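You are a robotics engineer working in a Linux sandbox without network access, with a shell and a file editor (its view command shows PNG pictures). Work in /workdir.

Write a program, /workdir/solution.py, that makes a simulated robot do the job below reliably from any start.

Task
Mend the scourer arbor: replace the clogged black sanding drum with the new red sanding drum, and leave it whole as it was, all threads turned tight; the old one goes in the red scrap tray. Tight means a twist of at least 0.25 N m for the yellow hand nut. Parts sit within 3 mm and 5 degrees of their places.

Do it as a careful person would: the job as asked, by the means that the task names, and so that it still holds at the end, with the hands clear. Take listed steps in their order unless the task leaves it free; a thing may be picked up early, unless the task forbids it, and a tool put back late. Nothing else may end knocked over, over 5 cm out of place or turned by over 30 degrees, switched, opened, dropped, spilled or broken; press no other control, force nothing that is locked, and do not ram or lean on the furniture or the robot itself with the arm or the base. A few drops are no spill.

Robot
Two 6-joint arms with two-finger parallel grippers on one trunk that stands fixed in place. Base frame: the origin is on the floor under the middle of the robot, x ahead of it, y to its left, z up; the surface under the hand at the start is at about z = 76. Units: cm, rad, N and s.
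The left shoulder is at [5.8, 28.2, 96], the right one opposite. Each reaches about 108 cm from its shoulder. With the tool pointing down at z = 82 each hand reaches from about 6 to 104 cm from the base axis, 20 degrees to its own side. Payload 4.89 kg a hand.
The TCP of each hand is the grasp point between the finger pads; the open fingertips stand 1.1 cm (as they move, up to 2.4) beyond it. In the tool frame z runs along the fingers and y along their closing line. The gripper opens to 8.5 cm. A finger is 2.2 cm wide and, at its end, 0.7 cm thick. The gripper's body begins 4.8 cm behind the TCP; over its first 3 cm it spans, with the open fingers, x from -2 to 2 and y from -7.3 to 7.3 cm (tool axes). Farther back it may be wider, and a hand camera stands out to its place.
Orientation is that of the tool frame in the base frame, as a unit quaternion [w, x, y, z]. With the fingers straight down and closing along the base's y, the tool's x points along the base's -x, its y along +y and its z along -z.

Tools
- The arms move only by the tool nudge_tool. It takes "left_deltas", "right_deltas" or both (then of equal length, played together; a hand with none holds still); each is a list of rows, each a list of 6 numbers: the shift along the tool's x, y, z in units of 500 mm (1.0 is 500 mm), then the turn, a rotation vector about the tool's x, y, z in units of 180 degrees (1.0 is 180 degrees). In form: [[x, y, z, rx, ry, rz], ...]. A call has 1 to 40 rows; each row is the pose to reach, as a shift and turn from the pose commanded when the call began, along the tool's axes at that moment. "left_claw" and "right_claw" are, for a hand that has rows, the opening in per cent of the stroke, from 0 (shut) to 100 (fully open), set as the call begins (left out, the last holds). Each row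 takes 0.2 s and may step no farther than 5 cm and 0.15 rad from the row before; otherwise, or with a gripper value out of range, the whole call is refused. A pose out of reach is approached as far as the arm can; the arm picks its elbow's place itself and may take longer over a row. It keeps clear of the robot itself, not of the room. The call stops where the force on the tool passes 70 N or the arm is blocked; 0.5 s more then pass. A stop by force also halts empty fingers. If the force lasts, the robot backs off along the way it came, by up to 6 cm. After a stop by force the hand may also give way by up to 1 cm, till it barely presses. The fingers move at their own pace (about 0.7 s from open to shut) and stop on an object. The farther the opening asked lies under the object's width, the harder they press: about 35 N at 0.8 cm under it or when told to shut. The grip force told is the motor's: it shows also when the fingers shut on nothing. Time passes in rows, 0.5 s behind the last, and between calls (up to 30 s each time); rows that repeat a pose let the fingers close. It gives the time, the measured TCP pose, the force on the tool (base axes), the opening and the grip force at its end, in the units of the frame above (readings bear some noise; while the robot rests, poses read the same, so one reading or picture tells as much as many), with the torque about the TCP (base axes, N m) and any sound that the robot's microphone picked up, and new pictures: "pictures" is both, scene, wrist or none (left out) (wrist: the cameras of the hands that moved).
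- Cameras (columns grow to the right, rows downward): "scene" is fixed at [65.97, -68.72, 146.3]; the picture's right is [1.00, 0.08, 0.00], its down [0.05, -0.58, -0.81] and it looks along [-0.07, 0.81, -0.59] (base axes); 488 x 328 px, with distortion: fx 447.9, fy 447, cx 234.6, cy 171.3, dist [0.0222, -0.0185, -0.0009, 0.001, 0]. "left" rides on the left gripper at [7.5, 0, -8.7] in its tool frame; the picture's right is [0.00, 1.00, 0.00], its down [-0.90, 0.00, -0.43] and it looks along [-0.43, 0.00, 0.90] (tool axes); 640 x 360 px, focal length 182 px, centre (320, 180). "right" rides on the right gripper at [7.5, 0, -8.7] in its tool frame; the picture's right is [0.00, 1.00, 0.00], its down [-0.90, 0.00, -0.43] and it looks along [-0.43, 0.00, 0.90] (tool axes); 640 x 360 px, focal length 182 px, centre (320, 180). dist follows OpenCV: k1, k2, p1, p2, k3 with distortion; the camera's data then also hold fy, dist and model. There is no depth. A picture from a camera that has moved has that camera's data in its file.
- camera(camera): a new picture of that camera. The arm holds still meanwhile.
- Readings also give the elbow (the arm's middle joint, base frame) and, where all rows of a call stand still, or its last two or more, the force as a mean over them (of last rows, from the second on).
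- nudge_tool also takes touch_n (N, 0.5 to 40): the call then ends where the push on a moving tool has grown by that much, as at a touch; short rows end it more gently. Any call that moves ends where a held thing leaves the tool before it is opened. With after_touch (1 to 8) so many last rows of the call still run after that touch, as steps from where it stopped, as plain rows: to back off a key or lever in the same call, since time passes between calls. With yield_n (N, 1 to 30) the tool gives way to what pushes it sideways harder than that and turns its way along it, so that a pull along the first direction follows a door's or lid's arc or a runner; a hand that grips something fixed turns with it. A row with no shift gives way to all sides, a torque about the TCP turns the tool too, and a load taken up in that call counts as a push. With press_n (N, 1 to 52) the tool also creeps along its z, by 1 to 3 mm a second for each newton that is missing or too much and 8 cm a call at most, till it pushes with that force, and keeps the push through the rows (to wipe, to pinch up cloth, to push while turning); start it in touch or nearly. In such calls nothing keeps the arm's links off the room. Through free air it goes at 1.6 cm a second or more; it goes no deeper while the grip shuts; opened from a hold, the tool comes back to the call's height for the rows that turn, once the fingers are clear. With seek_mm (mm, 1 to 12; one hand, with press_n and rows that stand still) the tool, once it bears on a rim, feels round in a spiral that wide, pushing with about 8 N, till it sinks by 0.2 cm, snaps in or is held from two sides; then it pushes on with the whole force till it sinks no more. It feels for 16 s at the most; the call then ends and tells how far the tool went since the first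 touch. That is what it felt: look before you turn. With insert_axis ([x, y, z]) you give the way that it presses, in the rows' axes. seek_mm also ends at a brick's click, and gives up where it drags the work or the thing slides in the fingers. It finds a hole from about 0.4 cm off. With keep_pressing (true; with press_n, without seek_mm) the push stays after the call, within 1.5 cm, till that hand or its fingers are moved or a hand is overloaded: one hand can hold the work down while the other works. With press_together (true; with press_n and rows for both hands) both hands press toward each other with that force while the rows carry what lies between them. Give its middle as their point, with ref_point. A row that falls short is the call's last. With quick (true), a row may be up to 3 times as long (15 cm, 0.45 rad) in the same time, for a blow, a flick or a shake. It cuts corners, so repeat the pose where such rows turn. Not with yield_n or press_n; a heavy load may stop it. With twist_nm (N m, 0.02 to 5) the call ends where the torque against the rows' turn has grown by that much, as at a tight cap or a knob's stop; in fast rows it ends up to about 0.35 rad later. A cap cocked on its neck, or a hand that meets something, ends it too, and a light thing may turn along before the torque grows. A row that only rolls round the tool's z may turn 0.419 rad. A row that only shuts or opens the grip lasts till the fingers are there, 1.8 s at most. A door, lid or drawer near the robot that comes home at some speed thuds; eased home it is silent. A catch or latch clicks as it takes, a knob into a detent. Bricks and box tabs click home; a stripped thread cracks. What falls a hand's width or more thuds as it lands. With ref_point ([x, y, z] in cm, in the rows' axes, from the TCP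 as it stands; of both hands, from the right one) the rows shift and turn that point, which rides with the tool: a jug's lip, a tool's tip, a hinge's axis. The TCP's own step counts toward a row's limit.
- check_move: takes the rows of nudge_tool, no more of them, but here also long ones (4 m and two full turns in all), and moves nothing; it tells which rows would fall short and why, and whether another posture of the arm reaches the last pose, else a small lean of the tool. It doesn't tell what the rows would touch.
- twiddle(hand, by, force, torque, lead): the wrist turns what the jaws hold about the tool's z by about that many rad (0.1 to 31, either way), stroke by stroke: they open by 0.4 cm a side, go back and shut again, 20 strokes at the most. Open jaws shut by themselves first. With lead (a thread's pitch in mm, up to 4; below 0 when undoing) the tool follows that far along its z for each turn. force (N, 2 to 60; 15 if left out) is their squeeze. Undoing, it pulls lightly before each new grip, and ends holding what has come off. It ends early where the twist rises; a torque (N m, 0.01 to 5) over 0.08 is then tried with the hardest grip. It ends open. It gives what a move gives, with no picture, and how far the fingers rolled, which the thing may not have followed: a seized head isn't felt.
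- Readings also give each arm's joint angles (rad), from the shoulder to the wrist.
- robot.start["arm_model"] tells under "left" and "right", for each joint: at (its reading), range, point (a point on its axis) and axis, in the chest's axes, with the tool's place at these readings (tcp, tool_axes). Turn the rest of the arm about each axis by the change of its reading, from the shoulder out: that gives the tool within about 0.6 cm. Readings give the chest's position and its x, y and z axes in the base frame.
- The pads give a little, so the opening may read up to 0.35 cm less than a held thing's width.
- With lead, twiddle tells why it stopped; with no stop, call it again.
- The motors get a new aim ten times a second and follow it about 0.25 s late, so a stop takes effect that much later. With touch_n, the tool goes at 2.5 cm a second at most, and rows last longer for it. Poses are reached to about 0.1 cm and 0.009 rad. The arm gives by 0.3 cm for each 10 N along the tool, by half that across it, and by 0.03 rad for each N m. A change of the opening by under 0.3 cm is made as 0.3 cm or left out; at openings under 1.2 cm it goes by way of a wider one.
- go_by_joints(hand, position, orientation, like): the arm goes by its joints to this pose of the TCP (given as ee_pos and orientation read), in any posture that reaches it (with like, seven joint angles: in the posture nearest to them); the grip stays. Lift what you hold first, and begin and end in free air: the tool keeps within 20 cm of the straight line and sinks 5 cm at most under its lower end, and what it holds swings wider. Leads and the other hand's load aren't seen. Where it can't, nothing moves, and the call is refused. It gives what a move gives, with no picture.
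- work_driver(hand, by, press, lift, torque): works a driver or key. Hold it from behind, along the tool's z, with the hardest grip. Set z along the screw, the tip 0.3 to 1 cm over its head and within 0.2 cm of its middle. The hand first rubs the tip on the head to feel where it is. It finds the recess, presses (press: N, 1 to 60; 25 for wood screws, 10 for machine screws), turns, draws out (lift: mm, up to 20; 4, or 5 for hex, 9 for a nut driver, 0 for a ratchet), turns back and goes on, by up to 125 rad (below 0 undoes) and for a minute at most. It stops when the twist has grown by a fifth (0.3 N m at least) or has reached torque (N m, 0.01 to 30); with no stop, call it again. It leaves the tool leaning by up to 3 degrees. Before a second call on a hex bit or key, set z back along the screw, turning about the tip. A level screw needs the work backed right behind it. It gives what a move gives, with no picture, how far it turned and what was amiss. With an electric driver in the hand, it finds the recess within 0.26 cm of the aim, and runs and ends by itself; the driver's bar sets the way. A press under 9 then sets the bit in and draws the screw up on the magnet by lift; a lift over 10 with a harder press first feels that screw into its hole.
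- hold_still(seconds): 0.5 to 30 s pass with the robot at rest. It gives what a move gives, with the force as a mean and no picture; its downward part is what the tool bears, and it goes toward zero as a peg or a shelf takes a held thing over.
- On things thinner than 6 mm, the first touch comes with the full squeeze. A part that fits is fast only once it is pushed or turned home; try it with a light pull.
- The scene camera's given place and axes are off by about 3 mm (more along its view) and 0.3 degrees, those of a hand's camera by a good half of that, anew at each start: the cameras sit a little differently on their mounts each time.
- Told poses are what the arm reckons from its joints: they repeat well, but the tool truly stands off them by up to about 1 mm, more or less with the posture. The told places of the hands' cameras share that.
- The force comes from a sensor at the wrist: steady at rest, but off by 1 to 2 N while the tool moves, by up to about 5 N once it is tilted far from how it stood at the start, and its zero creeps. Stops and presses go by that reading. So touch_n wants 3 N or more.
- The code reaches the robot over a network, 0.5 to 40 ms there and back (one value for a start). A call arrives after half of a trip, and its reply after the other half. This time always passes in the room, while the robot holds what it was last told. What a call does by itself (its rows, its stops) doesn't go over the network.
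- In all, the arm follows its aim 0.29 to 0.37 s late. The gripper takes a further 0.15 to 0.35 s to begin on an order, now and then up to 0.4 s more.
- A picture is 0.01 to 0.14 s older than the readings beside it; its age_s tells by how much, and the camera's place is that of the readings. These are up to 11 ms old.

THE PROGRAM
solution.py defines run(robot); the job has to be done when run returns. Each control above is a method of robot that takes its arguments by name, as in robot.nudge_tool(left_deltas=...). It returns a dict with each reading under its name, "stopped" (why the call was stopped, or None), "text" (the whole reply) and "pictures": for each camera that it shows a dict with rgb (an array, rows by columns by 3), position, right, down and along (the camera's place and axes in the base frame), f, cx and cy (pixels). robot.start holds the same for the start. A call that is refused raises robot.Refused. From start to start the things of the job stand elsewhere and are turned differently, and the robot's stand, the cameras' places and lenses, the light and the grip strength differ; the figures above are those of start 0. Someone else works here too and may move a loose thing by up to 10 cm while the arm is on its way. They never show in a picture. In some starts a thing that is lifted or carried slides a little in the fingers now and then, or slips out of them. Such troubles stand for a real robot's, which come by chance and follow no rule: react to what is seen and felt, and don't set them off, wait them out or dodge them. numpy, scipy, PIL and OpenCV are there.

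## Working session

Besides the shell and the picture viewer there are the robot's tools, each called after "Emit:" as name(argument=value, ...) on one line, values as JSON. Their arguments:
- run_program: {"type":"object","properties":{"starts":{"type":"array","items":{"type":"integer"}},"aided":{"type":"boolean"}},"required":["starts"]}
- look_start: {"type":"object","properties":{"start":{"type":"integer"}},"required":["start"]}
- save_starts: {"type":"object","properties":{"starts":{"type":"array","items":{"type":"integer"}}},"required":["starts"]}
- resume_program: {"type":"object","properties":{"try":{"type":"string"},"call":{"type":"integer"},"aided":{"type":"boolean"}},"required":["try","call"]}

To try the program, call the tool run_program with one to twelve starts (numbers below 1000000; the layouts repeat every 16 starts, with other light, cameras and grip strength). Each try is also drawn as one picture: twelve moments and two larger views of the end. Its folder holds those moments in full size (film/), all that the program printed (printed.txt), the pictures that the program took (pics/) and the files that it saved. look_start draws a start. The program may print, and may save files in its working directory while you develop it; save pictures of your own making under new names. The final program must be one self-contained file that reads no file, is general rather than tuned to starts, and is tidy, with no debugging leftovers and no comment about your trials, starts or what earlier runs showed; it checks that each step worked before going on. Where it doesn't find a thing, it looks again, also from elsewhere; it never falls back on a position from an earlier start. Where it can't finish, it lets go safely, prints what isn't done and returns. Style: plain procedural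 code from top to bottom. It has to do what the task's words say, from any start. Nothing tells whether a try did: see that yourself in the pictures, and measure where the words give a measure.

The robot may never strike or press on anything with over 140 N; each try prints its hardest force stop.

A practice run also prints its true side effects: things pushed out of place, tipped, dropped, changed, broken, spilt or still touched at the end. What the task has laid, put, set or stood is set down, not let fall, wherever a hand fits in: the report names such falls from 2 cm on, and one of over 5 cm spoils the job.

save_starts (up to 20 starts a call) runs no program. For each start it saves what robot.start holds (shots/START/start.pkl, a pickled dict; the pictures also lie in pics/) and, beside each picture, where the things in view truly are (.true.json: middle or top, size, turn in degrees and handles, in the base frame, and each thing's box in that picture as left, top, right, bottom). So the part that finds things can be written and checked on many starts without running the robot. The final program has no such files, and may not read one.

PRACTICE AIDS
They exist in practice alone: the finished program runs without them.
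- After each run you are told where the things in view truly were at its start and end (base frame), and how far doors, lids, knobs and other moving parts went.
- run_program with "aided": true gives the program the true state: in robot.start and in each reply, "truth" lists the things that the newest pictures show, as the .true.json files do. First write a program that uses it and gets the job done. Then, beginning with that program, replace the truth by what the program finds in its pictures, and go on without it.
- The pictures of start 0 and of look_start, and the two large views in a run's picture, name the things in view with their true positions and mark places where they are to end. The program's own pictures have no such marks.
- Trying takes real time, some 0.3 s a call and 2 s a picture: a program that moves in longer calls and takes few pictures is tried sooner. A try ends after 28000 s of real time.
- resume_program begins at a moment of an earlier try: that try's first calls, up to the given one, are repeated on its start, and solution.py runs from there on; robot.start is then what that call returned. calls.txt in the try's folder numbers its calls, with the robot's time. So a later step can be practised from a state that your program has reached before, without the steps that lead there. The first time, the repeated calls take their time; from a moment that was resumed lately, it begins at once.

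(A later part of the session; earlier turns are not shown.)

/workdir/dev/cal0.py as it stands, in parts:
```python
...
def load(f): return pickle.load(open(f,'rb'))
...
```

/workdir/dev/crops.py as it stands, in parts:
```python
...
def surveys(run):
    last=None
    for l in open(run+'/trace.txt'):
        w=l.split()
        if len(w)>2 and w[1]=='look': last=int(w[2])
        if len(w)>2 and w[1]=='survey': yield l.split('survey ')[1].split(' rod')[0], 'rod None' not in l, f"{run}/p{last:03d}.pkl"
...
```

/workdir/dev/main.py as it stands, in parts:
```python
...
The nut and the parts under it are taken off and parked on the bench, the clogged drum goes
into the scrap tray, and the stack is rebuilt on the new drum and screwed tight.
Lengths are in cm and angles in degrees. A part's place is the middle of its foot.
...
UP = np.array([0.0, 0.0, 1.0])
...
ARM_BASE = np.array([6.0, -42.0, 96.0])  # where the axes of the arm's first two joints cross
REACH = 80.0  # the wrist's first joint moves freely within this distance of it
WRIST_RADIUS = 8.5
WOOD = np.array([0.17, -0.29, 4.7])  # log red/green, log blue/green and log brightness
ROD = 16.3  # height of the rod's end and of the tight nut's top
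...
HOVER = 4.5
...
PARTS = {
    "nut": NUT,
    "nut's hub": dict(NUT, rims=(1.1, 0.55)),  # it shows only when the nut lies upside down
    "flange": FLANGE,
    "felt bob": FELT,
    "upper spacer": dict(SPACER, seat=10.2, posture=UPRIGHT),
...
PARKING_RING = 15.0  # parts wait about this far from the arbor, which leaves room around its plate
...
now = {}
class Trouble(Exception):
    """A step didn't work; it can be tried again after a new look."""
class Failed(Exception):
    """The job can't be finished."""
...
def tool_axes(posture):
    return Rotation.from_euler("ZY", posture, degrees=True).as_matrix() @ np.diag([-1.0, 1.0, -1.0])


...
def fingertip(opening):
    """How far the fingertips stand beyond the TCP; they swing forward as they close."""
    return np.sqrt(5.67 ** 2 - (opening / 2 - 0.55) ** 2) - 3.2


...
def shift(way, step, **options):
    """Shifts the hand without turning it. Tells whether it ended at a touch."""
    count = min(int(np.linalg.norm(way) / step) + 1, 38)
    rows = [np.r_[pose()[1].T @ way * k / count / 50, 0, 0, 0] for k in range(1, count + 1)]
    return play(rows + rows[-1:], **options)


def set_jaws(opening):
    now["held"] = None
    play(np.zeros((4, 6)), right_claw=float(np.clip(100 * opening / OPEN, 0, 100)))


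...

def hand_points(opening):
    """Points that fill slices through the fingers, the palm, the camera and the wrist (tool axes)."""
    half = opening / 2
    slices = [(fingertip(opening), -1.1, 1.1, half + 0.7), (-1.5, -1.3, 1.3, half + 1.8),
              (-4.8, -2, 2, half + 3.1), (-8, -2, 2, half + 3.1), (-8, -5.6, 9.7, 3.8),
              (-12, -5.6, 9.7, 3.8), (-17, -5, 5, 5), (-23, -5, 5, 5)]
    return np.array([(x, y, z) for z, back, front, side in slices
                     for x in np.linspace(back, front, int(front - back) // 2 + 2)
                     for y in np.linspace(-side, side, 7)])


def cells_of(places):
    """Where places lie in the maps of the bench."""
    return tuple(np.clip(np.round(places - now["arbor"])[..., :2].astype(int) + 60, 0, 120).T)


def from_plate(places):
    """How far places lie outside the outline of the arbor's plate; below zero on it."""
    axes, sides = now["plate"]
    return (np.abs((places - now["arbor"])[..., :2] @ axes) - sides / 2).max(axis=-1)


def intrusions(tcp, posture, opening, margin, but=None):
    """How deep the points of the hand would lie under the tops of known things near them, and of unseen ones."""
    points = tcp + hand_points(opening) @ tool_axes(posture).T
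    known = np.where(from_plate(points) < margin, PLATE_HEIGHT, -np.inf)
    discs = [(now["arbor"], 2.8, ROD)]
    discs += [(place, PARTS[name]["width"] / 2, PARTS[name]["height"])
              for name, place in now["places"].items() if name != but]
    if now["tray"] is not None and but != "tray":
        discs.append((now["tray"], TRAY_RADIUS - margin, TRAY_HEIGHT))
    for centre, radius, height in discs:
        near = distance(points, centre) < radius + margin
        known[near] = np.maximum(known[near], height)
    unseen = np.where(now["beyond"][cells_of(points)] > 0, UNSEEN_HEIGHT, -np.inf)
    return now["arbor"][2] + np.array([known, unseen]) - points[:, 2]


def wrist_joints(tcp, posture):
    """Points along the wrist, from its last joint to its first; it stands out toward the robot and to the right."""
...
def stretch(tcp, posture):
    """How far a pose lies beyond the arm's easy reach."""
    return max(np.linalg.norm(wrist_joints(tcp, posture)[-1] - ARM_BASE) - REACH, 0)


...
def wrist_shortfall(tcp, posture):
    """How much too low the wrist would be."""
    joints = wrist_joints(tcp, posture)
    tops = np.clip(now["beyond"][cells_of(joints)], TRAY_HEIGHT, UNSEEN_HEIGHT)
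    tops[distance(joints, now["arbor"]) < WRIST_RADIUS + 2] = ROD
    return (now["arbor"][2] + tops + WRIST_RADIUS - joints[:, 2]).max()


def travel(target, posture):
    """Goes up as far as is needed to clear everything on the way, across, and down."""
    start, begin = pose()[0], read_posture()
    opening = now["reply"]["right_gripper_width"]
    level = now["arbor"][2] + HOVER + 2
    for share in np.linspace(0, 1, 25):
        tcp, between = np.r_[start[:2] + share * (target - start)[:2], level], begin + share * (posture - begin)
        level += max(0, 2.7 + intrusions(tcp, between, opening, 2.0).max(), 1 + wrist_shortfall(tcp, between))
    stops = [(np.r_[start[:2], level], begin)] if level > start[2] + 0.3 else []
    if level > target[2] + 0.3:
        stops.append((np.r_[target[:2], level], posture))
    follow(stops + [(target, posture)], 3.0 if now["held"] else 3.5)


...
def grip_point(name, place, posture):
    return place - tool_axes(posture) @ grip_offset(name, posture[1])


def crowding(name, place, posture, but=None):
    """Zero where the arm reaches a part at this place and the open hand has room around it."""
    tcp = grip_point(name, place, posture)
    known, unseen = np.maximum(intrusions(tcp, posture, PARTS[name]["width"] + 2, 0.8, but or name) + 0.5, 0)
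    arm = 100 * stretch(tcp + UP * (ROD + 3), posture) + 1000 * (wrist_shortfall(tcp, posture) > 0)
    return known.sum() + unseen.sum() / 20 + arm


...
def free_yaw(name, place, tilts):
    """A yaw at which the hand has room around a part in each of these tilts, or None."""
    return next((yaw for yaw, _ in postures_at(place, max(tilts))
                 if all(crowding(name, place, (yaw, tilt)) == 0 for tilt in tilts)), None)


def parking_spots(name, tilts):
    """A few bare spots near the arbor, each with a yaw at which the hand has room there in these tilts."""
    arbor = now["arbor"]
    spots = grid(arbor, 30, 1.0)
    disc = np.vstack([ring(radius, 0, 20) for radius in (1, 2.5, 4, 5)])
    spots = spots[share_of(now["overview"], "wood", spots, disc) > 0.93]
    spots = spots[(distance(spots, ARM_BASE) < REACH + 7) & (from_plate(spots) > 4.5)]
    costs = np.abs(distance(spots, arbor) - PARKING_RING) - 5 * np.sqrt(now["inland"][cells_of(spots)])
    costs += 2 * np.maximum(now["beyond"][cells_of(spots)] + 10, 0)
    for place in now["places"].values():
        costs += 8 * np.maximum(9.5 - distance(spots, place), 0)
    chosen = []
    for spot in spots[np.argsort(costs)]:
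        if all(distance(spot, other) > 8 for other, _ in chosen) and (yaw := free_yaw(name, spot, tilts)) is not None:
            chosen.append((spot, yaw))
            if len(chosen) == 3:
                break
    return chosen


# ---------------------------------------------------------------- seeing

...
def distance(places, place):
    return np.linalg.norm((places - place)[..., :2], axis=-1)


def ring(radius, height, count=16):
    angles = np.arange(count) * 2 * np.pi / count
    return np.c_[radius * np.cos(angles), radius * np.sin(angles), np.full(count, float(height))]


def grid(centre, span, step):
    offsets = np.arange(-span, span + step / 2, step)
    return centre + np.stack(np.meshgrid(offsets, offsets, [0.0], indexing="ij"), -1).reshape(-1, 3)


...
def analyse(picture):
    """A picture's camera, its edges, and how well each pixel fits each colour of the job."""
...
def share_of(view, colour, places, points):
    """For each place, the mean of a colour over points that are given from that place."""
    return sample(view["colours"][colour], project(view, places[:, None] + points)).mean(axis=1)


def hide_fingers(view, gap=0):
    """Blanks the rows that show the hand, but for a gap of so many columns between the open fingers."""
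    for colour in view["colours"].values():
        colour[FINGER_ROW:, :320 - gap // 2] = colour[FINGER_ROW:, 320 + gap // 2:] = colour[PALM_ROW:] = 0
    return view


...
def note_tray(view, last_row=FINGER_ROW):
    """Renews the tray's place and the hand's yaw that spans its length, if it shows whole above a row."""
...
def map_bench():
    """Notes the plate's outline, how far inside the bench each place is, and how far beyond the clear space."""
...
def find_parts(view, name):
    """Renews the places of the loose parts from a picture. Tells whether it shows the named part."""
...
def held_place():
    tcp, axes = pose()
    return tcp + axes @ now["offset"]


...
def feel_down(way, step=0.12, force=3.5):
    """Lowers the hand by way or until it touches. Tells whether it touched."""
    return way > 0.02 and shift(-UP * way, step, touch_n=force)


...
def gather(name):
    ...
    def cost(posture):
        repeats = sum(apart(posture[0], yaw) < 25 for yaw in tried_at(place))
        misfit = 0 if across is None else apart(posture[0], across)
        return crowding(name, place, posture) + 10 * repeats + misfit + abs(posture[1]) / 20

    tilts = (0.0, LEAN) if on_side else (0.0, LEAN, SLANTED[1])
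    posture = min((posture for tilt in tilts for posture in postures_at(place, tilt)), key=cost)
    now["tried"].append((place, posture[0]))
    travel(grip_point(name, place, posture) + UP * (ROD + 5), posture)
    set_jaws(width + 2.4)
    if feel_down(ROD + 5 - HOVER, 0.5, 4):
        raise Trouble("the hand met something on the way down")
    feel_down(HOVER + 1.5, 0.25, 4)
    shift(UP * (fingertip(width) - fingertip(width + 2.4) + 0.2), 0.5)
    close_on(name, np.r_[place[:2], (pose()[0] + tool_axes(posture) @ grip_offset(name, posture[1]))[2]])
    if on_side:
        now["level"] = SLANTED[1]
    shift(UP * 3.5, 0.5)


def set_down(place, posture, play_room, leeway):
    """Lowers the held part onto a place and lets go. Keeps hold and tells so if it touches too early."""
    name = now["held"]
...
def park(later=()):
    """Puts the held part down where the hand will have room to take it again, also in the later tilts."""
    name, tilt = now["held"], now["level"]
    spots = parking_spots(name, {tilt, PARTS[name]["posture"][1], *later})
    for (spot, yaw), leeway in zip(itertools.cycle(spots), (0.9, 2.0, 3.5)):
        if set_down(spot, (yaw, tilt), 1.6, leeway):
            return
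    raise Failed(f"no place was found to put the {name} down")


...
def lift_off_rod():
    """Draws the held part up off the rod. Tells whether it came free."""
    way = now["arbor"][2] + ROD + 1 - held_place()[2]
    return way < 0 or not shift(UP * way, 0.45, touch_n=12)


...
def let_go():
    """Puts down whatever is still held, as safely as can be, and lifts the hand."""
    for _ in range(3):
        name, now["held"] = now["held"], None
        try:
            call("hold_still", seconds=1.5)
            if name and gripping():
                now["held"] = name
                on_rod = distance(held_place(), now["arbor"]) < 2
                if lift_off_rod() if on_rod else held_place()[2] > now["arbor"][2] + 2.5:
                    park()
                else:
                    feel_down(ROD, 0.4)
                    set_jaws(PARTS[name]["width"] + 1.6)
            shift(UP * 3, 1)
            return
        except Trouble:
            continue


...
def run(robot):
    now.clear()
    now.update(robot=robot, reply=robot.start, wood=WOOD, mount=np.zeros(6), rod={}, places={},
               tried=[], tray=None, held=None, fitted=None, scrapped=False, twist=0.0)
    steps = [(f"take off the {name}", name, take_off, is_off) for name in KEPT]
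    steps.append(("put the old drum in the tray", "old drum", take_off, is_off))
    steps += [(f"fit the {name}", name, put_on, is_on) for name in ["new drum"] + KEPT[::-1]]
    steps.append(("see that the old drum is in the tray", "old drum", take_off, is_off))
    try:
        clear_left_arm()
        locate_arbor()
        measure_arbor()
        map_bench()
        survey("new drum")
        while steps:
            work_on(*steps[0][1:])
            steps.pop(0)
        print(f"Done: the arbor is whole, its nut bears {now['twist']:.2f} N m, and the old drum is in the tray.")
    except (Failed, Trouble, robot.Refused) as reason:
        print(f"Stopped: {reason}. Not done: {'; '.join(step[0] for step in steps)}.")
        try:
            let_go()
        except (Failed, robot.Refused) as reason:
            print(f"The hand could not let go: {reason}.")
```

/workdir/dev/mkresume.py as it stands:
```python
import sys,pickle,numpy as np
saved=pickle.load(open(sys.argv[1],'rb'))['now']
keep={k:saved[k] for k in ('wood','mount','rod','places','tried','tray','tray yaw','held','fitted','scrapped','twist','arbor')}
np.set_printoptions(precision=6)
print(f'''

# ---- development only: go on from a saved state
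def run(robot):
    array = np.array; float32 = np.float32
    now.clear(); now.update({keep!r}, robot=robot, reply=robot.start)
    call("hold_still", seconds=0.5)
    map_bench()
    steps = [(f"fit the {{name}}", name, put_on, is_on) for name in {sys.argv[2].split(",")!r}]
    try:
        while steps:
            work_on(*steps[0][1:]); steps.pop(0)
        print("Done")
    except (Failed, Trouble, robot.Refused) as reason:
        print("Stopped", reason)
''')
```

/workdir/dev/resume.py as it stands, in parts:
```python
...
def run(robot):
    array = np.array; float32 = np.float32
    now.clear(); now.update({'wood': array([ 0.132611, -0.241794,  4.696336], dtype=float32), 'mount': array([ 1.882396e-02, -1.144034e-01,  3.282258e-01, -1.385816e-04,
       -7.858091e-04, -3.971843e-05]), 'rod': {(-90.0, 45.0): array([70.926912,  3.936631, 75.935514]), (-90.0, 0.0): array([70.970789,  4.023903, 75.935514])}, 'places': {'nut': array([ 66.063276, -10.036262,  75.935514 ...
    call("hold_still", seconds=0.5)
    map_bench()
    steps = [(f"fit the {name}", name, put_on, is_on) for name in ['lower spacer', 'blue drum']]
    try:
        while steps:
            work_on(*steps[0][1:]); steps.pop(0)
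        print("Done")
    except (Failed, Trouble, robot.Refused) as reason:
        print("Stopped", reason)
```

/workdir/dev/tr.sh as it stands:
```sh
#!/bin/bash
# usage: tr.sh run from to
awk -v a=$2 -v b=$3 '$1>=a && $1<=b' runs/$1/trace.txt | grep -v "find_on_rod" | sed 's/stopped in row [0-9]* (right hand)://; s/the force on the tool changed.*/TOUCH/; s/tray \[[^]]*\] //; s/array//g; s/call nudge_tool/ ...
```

```bash
cd /workdir && cp dev/main.py dev/main_v4.py && python - <<'EOF'
s=open('dev/main.py').read()
def rep(a,b):
    global s
    assert s.count(a)==1,(s.count(a),a)
    s=s.replace(a,b)

rep('''REACH = 80.0  # the wrist's first joint moves freely within this distance of it
''','''FOLDED, REACH = 20.0, 80.0  # the wrist's first joint moves freely between these distances from it
''')

a=s.index('def hand_points(opening):'); b=s.index('def cells_of')
s=s[:a]+'''def hand_points(tcp, posture, opening):
    """Points that fill slices through the fingers, the palm, the camera and the wrist."""
    half = opening / 2
    slices = [(fingertip(opening), -1.1, 1.1, half + 0.7), (-1.5, -1.3, 1.3, half + 1.8),
              (-4.8, -2, 2, half + 3.1), (-8, -2, 2, half + 3.1), (-8, -5.6, 9.7, 3.8),
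              (-12, -5.6, 9.7, 3.8), (-17, -5, 5, 5), (-23, -5, 5, 5)]
    return tcp + np.array([(x, y, z) for z, back, front, side in slices
                           for x in np.linspace(back, front, int(front - back) // 2 + 2)
                           for y in np.linspace(-side, side, 7)]) @ tool_axes(posture).T


'''+s[b:]

rep('''def intrusions(tcp, posture, opening, margin, but=None):
    """How deep the points of the hand would lie under the tops of known things near them, and of unseen ones."""
    points = tcp + hand_points(opening) @ tool_axes(posture).T
''','''def intrusions(points, margin, but=None):
    """How deep points lie under the tops of known things near them, and of unseen ones."""
''')

rep('''    """How far a pose lies beyond the arm's easy reach."""
    return max(np.linalg.norm(wrist_joints(tcp, posture)[-1] - ARM_BASE) - REACH, 0)
''','''    """How far a pose lies outside the arm's easy reach."""
    span = np.linalg.norm(wrist_joints(tcp, posture)[-1] - ARM_BASE)
    return max(span - REACH, FOLDED - span, 0)
''')

rep('''        level += max(0, 2.7 + intrusions(tcp, between, opening, 2.0).max(), 1 + wrist_shortfall(tcp, between))
''','''        depth = intrusions(hand_points(tcp, between, opening), 2.0).max()
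        level += max(0, 2.7 + depth, 1 + wrist_shortfall(tcp, between))
''')

rep('''    known, unseen = np.maximum(intrusions(tcp, posture, PARTS[name]["width"] + 2, 0.8, but or name) + 0.5, 0)
    arm = 100 * stretch(tcp + UP * (ROD + 3), posture) + 1000 * (wrist_shortfall(tcp, posture) > 0)
    return known.sum() + unseen.sum() / 20 + arm
''','''    points = hand_points(tcp, posture, PARTS[name]["width"] + 2)
    known, unseen = np.maximum(intrusions(points, 0.8, but or name) + 0.5, 0)
    return (known.sum() + np.sum(now["beyond"][cells_of(points[unseen > 0])] ** 2) / 50
            + 100 * max(stretch(tcp + UP * height, posture) for height in (0, ROD + 3))
            + 1000 * (wrist_shortfall(tcp, posture) > 0))
''')

a=s.index('def parking_spots'); b=s.index('# ---------------------------------------------------------------- seeing')
s=s[:a]+'''def parking_spot(name, tilts):
    """A bare spot near the arbor, and a yaw at which the hand has room there in these tilts."""
    arbor = now["arbor"]
    spots = grid(arbor, 30, 1.0)
    disc = np.vstack([ring(radius, 0, 20) for radius in (1, 2.5, 4, 5)])
    spots = spots[(share_of(now["overview"], "wood", spots, disc) > 0.93) & (from_plate(spots) > 4.5)]
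    costs = np.abs(distance(spots, arbor) - PARKING_RING) - 5 * np.sqrt(now["inland"][cells_of(spots)])
    costs += 4 * np.maximum(now["beyond"][cells_of(spots)] + 11, 0)
    for place in now["places"].values():
        costs += 8 * np.maximum(9.5 - distance(spots, place), 0)
    for place in now["bad spots"]:
        costs += 100 * (distance(spots, place) < 6)
    for spot in spots[np.argsort(costs)]:
        if (yaw := free_yaw(name, spot, tilts)) is not None:
            return spot, yaw
    raise Trouble("there is no room to put it down")


'''+s[b:]

rep('''    travel(grip_point(name, place, posture) + UP * (ROD + 5), posture)
    set_jaws(width + 2.4)
    if feel_down(ROD + 5 - HOVER, 0.5, 4):
        raise Trouble("the hand met something on the way down")
''','''    # Near unseen things, which may overhang, the hand feels its way in from afar and leaves along its fingers.
    way_in = tool_axes(posture)[:, 2] * (18 if now["beyond"][cells_of(place)] > -4 else 1)
    travel(grip_point(name, place, posture) + UP * HOVER - way_in, posture)
    set_jaws(width + 2.4)
    if shift(way_in, 0.5, touch_n=4):
        shift(-way_in / 3, 1.5)
        raise Trouble("the hand met something on the way down")
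''')
rep('''    shift(UP * 3.5, 0.5)


def set_down''','''    shift(UP * 3.5, 0.5)
    shift(-way_in / 2, 1.0)


def set_down''')

rep('''    spots = parking_spots(name, {tilt, PARTS[name]["posture"][1], *later})
    for (spot, yaw), leeway in zip(itertools.cycle(spots), (0.9, 2.0, 3.5)):
        if set_down(spot, (yaw, tilt), 1.6, leeway):
            return
    raise Failed(f"no place was found to put the {name} down")
''','''    for leeway in (0.9, 2.0, 3.5):
        spot, yaw = parking_spot(name, {tilt, PARTS[name]["posture"][1], *later})
        now["bad spots"].append(spot)
        if set_down(spot, (yaw, tilt), 1.6, leeway):
            now["bad spots"].clear()
            return
    raise Trouble("it did not come to rest on the bench")
''')

rep('''    for _ in range(3):
        name, now["held"] = now["held"], None
''','''    for tries_left in range(4, -1, -1):
        name, now["held"] = now["held"], None
''')
rep('''                if lift_off_rod() if on_rod else held_place()[2] > now["arbor"][2] + 2.5:
                    park()
                else:
                    feel_down(ROD, 0.4)
''','''                if tries_left > 1 and (lift_off_rod() if on_rod else held_place()[2] > now["arbor"][2] + 2.5):
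                    park()
                else:
                    feel_down(held_place()[2] - now["arbor"][2] + 2, 0.4)
''')
rep('''    now.update(robot=robot, reply=robot.start, wood=WOOD, mount=np.zeros(6), rod={}, places={},
               tried=[], tray=None, held=None, fitted=None, scrapped=False, twist=0.0)
''','''    now.update(robot=robot, reply=robot.start, wood=WOOD, mount=np.zeros(6), rod={}, places={},
               tried=[], shunned=[], tray=None, held=None, fitted=None, scrapped=False, twist=0.0)
''')
s=s.replace('now["bad spots"]','now["shunned"]')
rep('''        except (Failed, robot.Refused) as reason:
            print(f"The hand could not let go: {reason}.")''','''        except robot.Refused as reason:
            print(f"The hand could not let go: {reason}.")''')
open('dev/main.py','w').write(s)
EOF
sed -i 's/parking_spots/parking_spot/' dev/tail.py
cat > dev/test_park.py <<'EOF'
import sys,glob,pickle,time,numpy as np,cv2
sys.path.insert(0,'dev'); import main as M; from crops import *
for run in sys.argv[1:]:
    s=list(surveys(run))
    if not s: continue
    d=load(s[0][2]); M.now['shunned']=[]
    M.move=lambda *a:None; M.look=lambda: M.analyse(d)
    M.map_bench()
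    v=M.hide_fingers(M.analyse(d)); M.now['overview']=v; A=M.now['arbor']
    M.note_tray(v); M.now['places']={}; M.now['on rod']=None
    M.find_parts(v,'new drum')
    out=[]; t0=time.time()
    def sp(nm,t):
        try: return M.parking_spot(nm,t)
        except M.Trouble: return None,None
    for nm in M.KEPT:
        p,y=sp(nm,[M.PARTS[nm]['posture'][1]])
        if p is None: out.append(None); continue
        M.now['places'][nm]=p; out.append((p-A)[:2].round().astype(int).tolist()+([int(y)] if y!=-90 else []))
    free=[M.free_yaw(nm,p,[M.PARTS[nm]['posture'][1]]) is not None for nm,p in M.now['places'].items()]
    nd=M.now['places'].pop('new drum'); t1=time.time()-t0
    f=lambda r:None if r[0] is None else ((r[0]-A)[:2].round().astype(int).tolist(),r[1])
    print(run[5:],A[:2].round().astype(int),(nd-A)[:2].round().astype(int),str(out).replace(', ',','),''.join('.' if x else 'X' for x in free),round(t1,1),'7th',f(sp('new drum',{0.0,45.0})),f(sp('new drum',{-25.0,45.0})), 'flip',f(sp('nut',{0.0,*M.QUARTER_TURN})),round(time.time()-t0,1))
EOF
awk 'length>120{print FILENAME": "FNR}' dev/main.py; python dev/test_park.py runs/026_start* runs/021_start5[6-9] 2>&1 | cut -c1-250
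```

```text
026_start60 [71  4] [ -5 -29] [[-2,-15],[-11,-10],[-11,10],[0,11],[-14,0],[-10,-20]] X...... 0.3 7th ([4, -22], -90.0) ([4, -22], -90.0) flip ([-16, -6], -90.0) 2.9
026_start61 [56 -1] [  7 -25] [[-2,-15],[4,14],[-11,-10],[-11,10],[-14,0],[-10,-20]] X...... 0.1 7th ([7, -12], -90.0) ([4, -20], -105.0) flip ([-16, -15], -90.0) 2.8
026_start62 [46 -1] [ -2 -16] [[-10,-11],[-11,10],[3,13],[-14,-2],[-8,-22],[6,-11]] ....... 0.4 7th ([4, -21], -90.0) ([4, -21], -90.0) flip ([-10, 2], -90.0) 2.3
026_start63 [61 -1] [-11 -12] [[-1,-15],[4,14],[-11,9],[-14,-3],[-8,-22],[6,-21]] ....... 0.3 7th ([7, -11], -105.0) ([-16, -19], -105.0) flip ([-16, 4], -90.0) 2.6
026_start64 [61 -1] [ -4 -12] [[4,14],[-11,10],[-13,-7],[-2,-22],[5,-15],[-16,2]] ....... 0.1 7th ([-10, -16], -90.0) ([-10, -16], -90.0) flip ([-11, -16], -90.0) 0.2
026_start65 [76  4] [-11 -19] [[-2,-15],[-10,-10],[-11,9],[-14,-1],[-2,14,-120],[4,-22]] ....... 1.0 7th ([7, -12], -90.0) ([-5, -22], -90.0) flip ([-16, -13], -90.0) 2.9
026_start66 [66 -1] [  6 -13] [[-4,-14],[4,14],[-11,9],[-12,-9],[-15,0],[1,-22]] ....... 0.1 7th ([-9, -22], -90.0) ([-9, -22], -90.0) flip ([-16, -15], -90.0) 1.9
026_start67 [56 -1] [  5 -23] [[-2,-15],[-11,-10],[-11,10],[2,14],[-14,-1],[-10,-20]] X...... 0.2 7th ([7, -12], -90.0) ([-1, -22], -90.0) flip ([-16, -14], -90.0) 2.6
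026_start68 [71  4] [  0 -22] [[-5,-14],[-11,10],[4,-11,-120],[-12,-7],[-2,14,-120],[-15,2]] ....... 0.8 7th ([-10, -22], -90.0) ([-10, -22], -90.0) flip ([-15, -13], -90.0) 3.0
026_start69 [76 -1] [  4 -16] [[-6,-14],[-11,10],[-13,-7],[-1,11],[-11,-22],[-15,2]] ....... 1.5 7th ([0, -21], -90.0) ([-1, -21], -90.0) flip ([-15, -15], -90.0) 3.4
026_start70 [61 -1] [-12 -14] [[-2,-15],[-11,9],[-14,-4],[0,12],[4,-22],[-8,-22]] ....... 0.3 7th ([7, -12], -90.0) ([-16, -20], -90.0) flip ([-16, 5], -90.0) 1.3
026_start71 [61  4] [-13 -16] [[-2,-15],[5,14],[-11,10],[-12,-6],[4,-22],[7,-12]] ....... 0.3 7th ([-9, -22], -90.0) ([-9, -22], -90.0) flip ([-15, 3], -90.0) 1.1
021_start56 [66  4] [ -6 -10] [[3,-15],[-11,10],[-5,-20],[-14,-5],[-3,15,-120],[-14,-15]] ....... 0.1 7th ([-16, 2], -90.0) ([-16, 2], -90.0) flip ([-16, 2], -90.0) 2.4
021_start57 [61 -1] [  5 -16] [[-5,-14],[4,14],[-11,10],[-13,-8],[-15,1],[-10,-22]] ....... 0.3 7th ([0, -22], -90.0) ([0, -22], -90.0) flip ([-15, -15], -90.0) 2.0
021_start58 [66 -1] [ -5 -23] [[-1,-14],[-10,-11],[-11,10],[0,11],[-14,-2],[4,-22]] X...... 0.1 7th ([-12, -21], -90.0) ([-12, -21], -90.0) flip ([-15, -15], -90.0) 1.4
021_start59 [56 -1] [-10 -23] [[-3,-15],[-11,-10],[-11,9],[2,12],[-15,0],[4,-22]] X...... 0.1 7th ([6, -12], -105.0) ([-16, -18], -90.0) flip ([-16, -15], -90.0) 1.1
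```

```bash
cd /workdir && sed -i 's/robot=robot, reply=robot.start)/robot=robot, reply=robot.start, shunned=[])/' dev/mkresume.py && awk '$2>545 && $2<562' runs/026_start70/calls.txt; python dev/mkresume.py runs/026_start70/p045.pkl "lower spacer,blue drum" > dev/resume.py; cat dev/main.py dev/tail.py dev/resume.py > solution.py; python -c "import ast;ast.parse(open('solution.py').read())"; grep -n "look 4[3-5]" runs/026_start70/trace.txt
```

```text
187 546.4 s nudge_tool
188 548.4 s nudge_tool
189 548.4 s camera
190 550.4 s hold_still
191 552.0 s nudge_tool
192 556.3 s nudge_tool
193 558.1 s nudge_tool
194 558.1 s camera
195 561.6 s nudge_tool
196 561.6 s camera
226:   542    look 43
231:   548    look 44
234:   558    look 45
```

Emit:
resume_program(try="026_start70", call=194)

```text
start 70: the program ran to its end; ended at 718 s after 74 calls; force stops 0; side effects: none; picture: runs/027_start70/film.png
truly, at the start (base frame, cm): new red sanding drum middle [49.1, -15.0, 77.5], turned -171.0 degrees; blue sanding drum middle [61.0, -1.0, 85.0], turned -90.0 degrees; felt bob middle [61.0, -1.0, 88.4], turned -90.0 degrees; arbor flange middle [61.0, -1.0, 89.9], turned -90.0 degrees; yellow hand nut middle [61.0, -1.0, 91.3], turned -90.0 degrees; clogged black sanding drum middle [61.0, -1.0, 81.1], turned -90.0 degrees; red scrap tray top [51.0, 24.0, 76.4], turned -90.0 degrees; low carton front flap middle [81.2, -26.0, 81.9], turned to -60.0 degrees (shut 0.0, open 150.0); red scrap tray middle [51.0, 24.0, 77.5], turned -90.0 degrees; low carton left flap middle [91.5, -11.5, 91.4], turned to 110.0 degrees (shut 0.0, open 150.0)
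truly, at the end (base frame, cm): new red sanding drum middle [61.0, -1.0, 81.1], turned -170.0 degrees; blue sanding drum middle [61.0, -1.0, 85.0], turned -89.0 degrees; arbor spacer middle [47.0, -5.1, 76.6], turned -90.0 degrees; felt bob middle [62.0, 12.0, 77.0], turned -91.0 degrees; arbor flange middle [50.1, 8.0, 76.5], turned -90.0 degrees; yellow hand nut middle [59.1, -16.1, 76.9], turned -30.0 degrees; clogged black sanding drum middle [50.9, 24.7, 77.9], turned -90.0 degrees; red scrap tray top [51.0, 24.0, 76.4], turned -90.0 degrees; low carton front flap middle [81.9, -25.8, 81.9], turned to -60.0 degrees (shut 0.0, open 150.0); low carton left flap middle [92.6, -11.6, 91.4], turned to 110.0 degrees (shut 0.0, open 150.0)
truly, parts that move: low carton front flap turns from 0 (shut) to 150 (open) degrees: -60 at the start, -60 to -60 on the way, -60 at the end; low carton left flap turns from 0 (shut) to 150 (open) degrees: 110 at the start, 110 to 110 on the way, 110 at the end; low carton right flap turns from 0 (shut) to 150 (open) degrees: 176 at the start, 176 to 176 on the way, 176 at the end; low carton back flap turns from 0 (shut) to 150 (open) degrees: 125 at the start, 125 to 125 on the way, 125 at the end
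Done
```

```bash
cd /workdir && dev/tr.sh 027_start70 0 640 200 | grep -v "survey" | head -50
```

```text
 560 look 1
 561 look 2
 561 == put_on (lower spacer)
 561 == take_off (lower spacer)
 561 == gather (lower spacer)
 565 look 3
 565 find_askew (view lower spacer) -> ()
 571 ['right_claw'] [ 8.53 -11.67 23.6 ] F [-1.55, 0.09, 0.36] Tz -0.03 w 5.6 g 0.0 
 584 ['touch_n'] [15.88 -9.7 2.34] F [-2.0, 0.1, 1.5] Tz -0.05 w 5.6 g 0.0 TOUCH
 584 feel_down (6.00 0.25 4) -> True
 588 ['right_claw'] [15.92 -9.7 2.91] F [-1.45, 0.05, -0.23] Tz -0.04 w 3.07 g 27.7 
 592 parking_spot (lower spacer {45.0, -25.0}) -> ([-12. -14. 0.] -90.00)
 592 == set_down ([-12. -14. 0.] (-90.00 -25.00) 1.60 0.90)
 598 look 4
 598 fit_part (view lower spacer [-11.96 -14.02 4.43] 1.20 1.60) -> [-12.03 -14.44 4.29]
 598 grip True off-nominal [-0.07 -0.11 -0. ] at [-12.03 -14.19 4.43] 
 600 feel_down (3.63 0.40) -> False
 603 ['touch_n'] [-11.96 -13.64 2.93] F [-1.7, -1.1, 0.1] Tz 0.1 w 3.07 g 26.7 TOUCH
 603 feel_down (2.50) -> True
 604 ['right_claw'] [-11.96 -13.64 2.93] F [-1.74, -1.16, -0.1] Tz 0.11 w 4.8 g 0.0 
 612 ['right_claw'] [-4.01 -9.9 32.02] F [-1.06, -0.46, 0.02] Tz -0.01 w 8.51 g 0.0 
 612 look 5
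 612 == put_on (lower spacer)
 612 == hover_over (lower spacer (-90.00 45.00))
 618 ['right_claw'] [-11.93 -15.16 7.05] F [1.1, 0.46, 2.31] Tz 0.07 w 5.2 g 0.1 
 618 look 6
 618 fit_part (view lower spacer [-11.62 -14.4 0. ] 0.60) -> [-11.98 -14.36 0. ]
 618 == pick (lower spacer [-11.98 -14.36 0. ] (-90.00 45.00))
 622 feel_down (3.56 0.35 5) -> False
 624 ['right_claw'] [-11.88 -15.25 2.62] F [1.31, 0.51, 2.1] Tz 0.09 w 3.07 g 33.3 
 626 look 7
 626 fit_part (view lower spacer [-11.92 -14.37 1.54] 1.20 1.60) -> [-11.97 -14.23 1.36]
 626 grip True off-nominal [-0.04 0.09 0.05] at [-11.97 -14.26 1.54] 
 626 == aim_at_rod (lower spacer)
 630 look 8
 630 fit_part (view lower spacer [-0.14 0.01 18.96] 1.20 1.60) -> [-0.13 -0.09 19.24]
 630 grip True off-nominal [-0.03 0.04 0.05] at [-0.13 -0.05 18.96] 
 631 look 9
 631 fit_part (view lower spacer [-0. -0.11 17.06] 1.20 1.60) -> [ 0.03 -0.15 17.42]
 631 grip True off-nominal [0. 0.05 0.05] at [ 0.03 -0.1 17.06] 
 632 look 10
 632 fit_part (view lower spacer [-0.01 0. 17.03] 1.20 1.60) -> [-0.05 -0.05 17.43]
 632 grip True off-nominal [-0.04 0.06 0.05] at [-0.05 0.01 17.03] 
 633 look 11
 633 fit_part (view lower spacer [-0.14 -0.05 16.93] 1.20 1.60) -> [-0.1 -0.12 17.41]
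 633 grip True off-nominal [0.01 0.06 0.05] at [-0.09 -0.05 16.93] 
 634 == thread_on (lower spacer)
 640 ['touch_n'] [-0.02 -0.99 16.54] F [1.7, 1.2, 1.3] Tz 0.06 w 3.07 g 33.4 TOUCH
 640 feel_down (3.73 0.13) -> True
```

```bash
cd /workdir && cat dev/main.py dev/tail.py > solution.py
```

```text
(no output)
```

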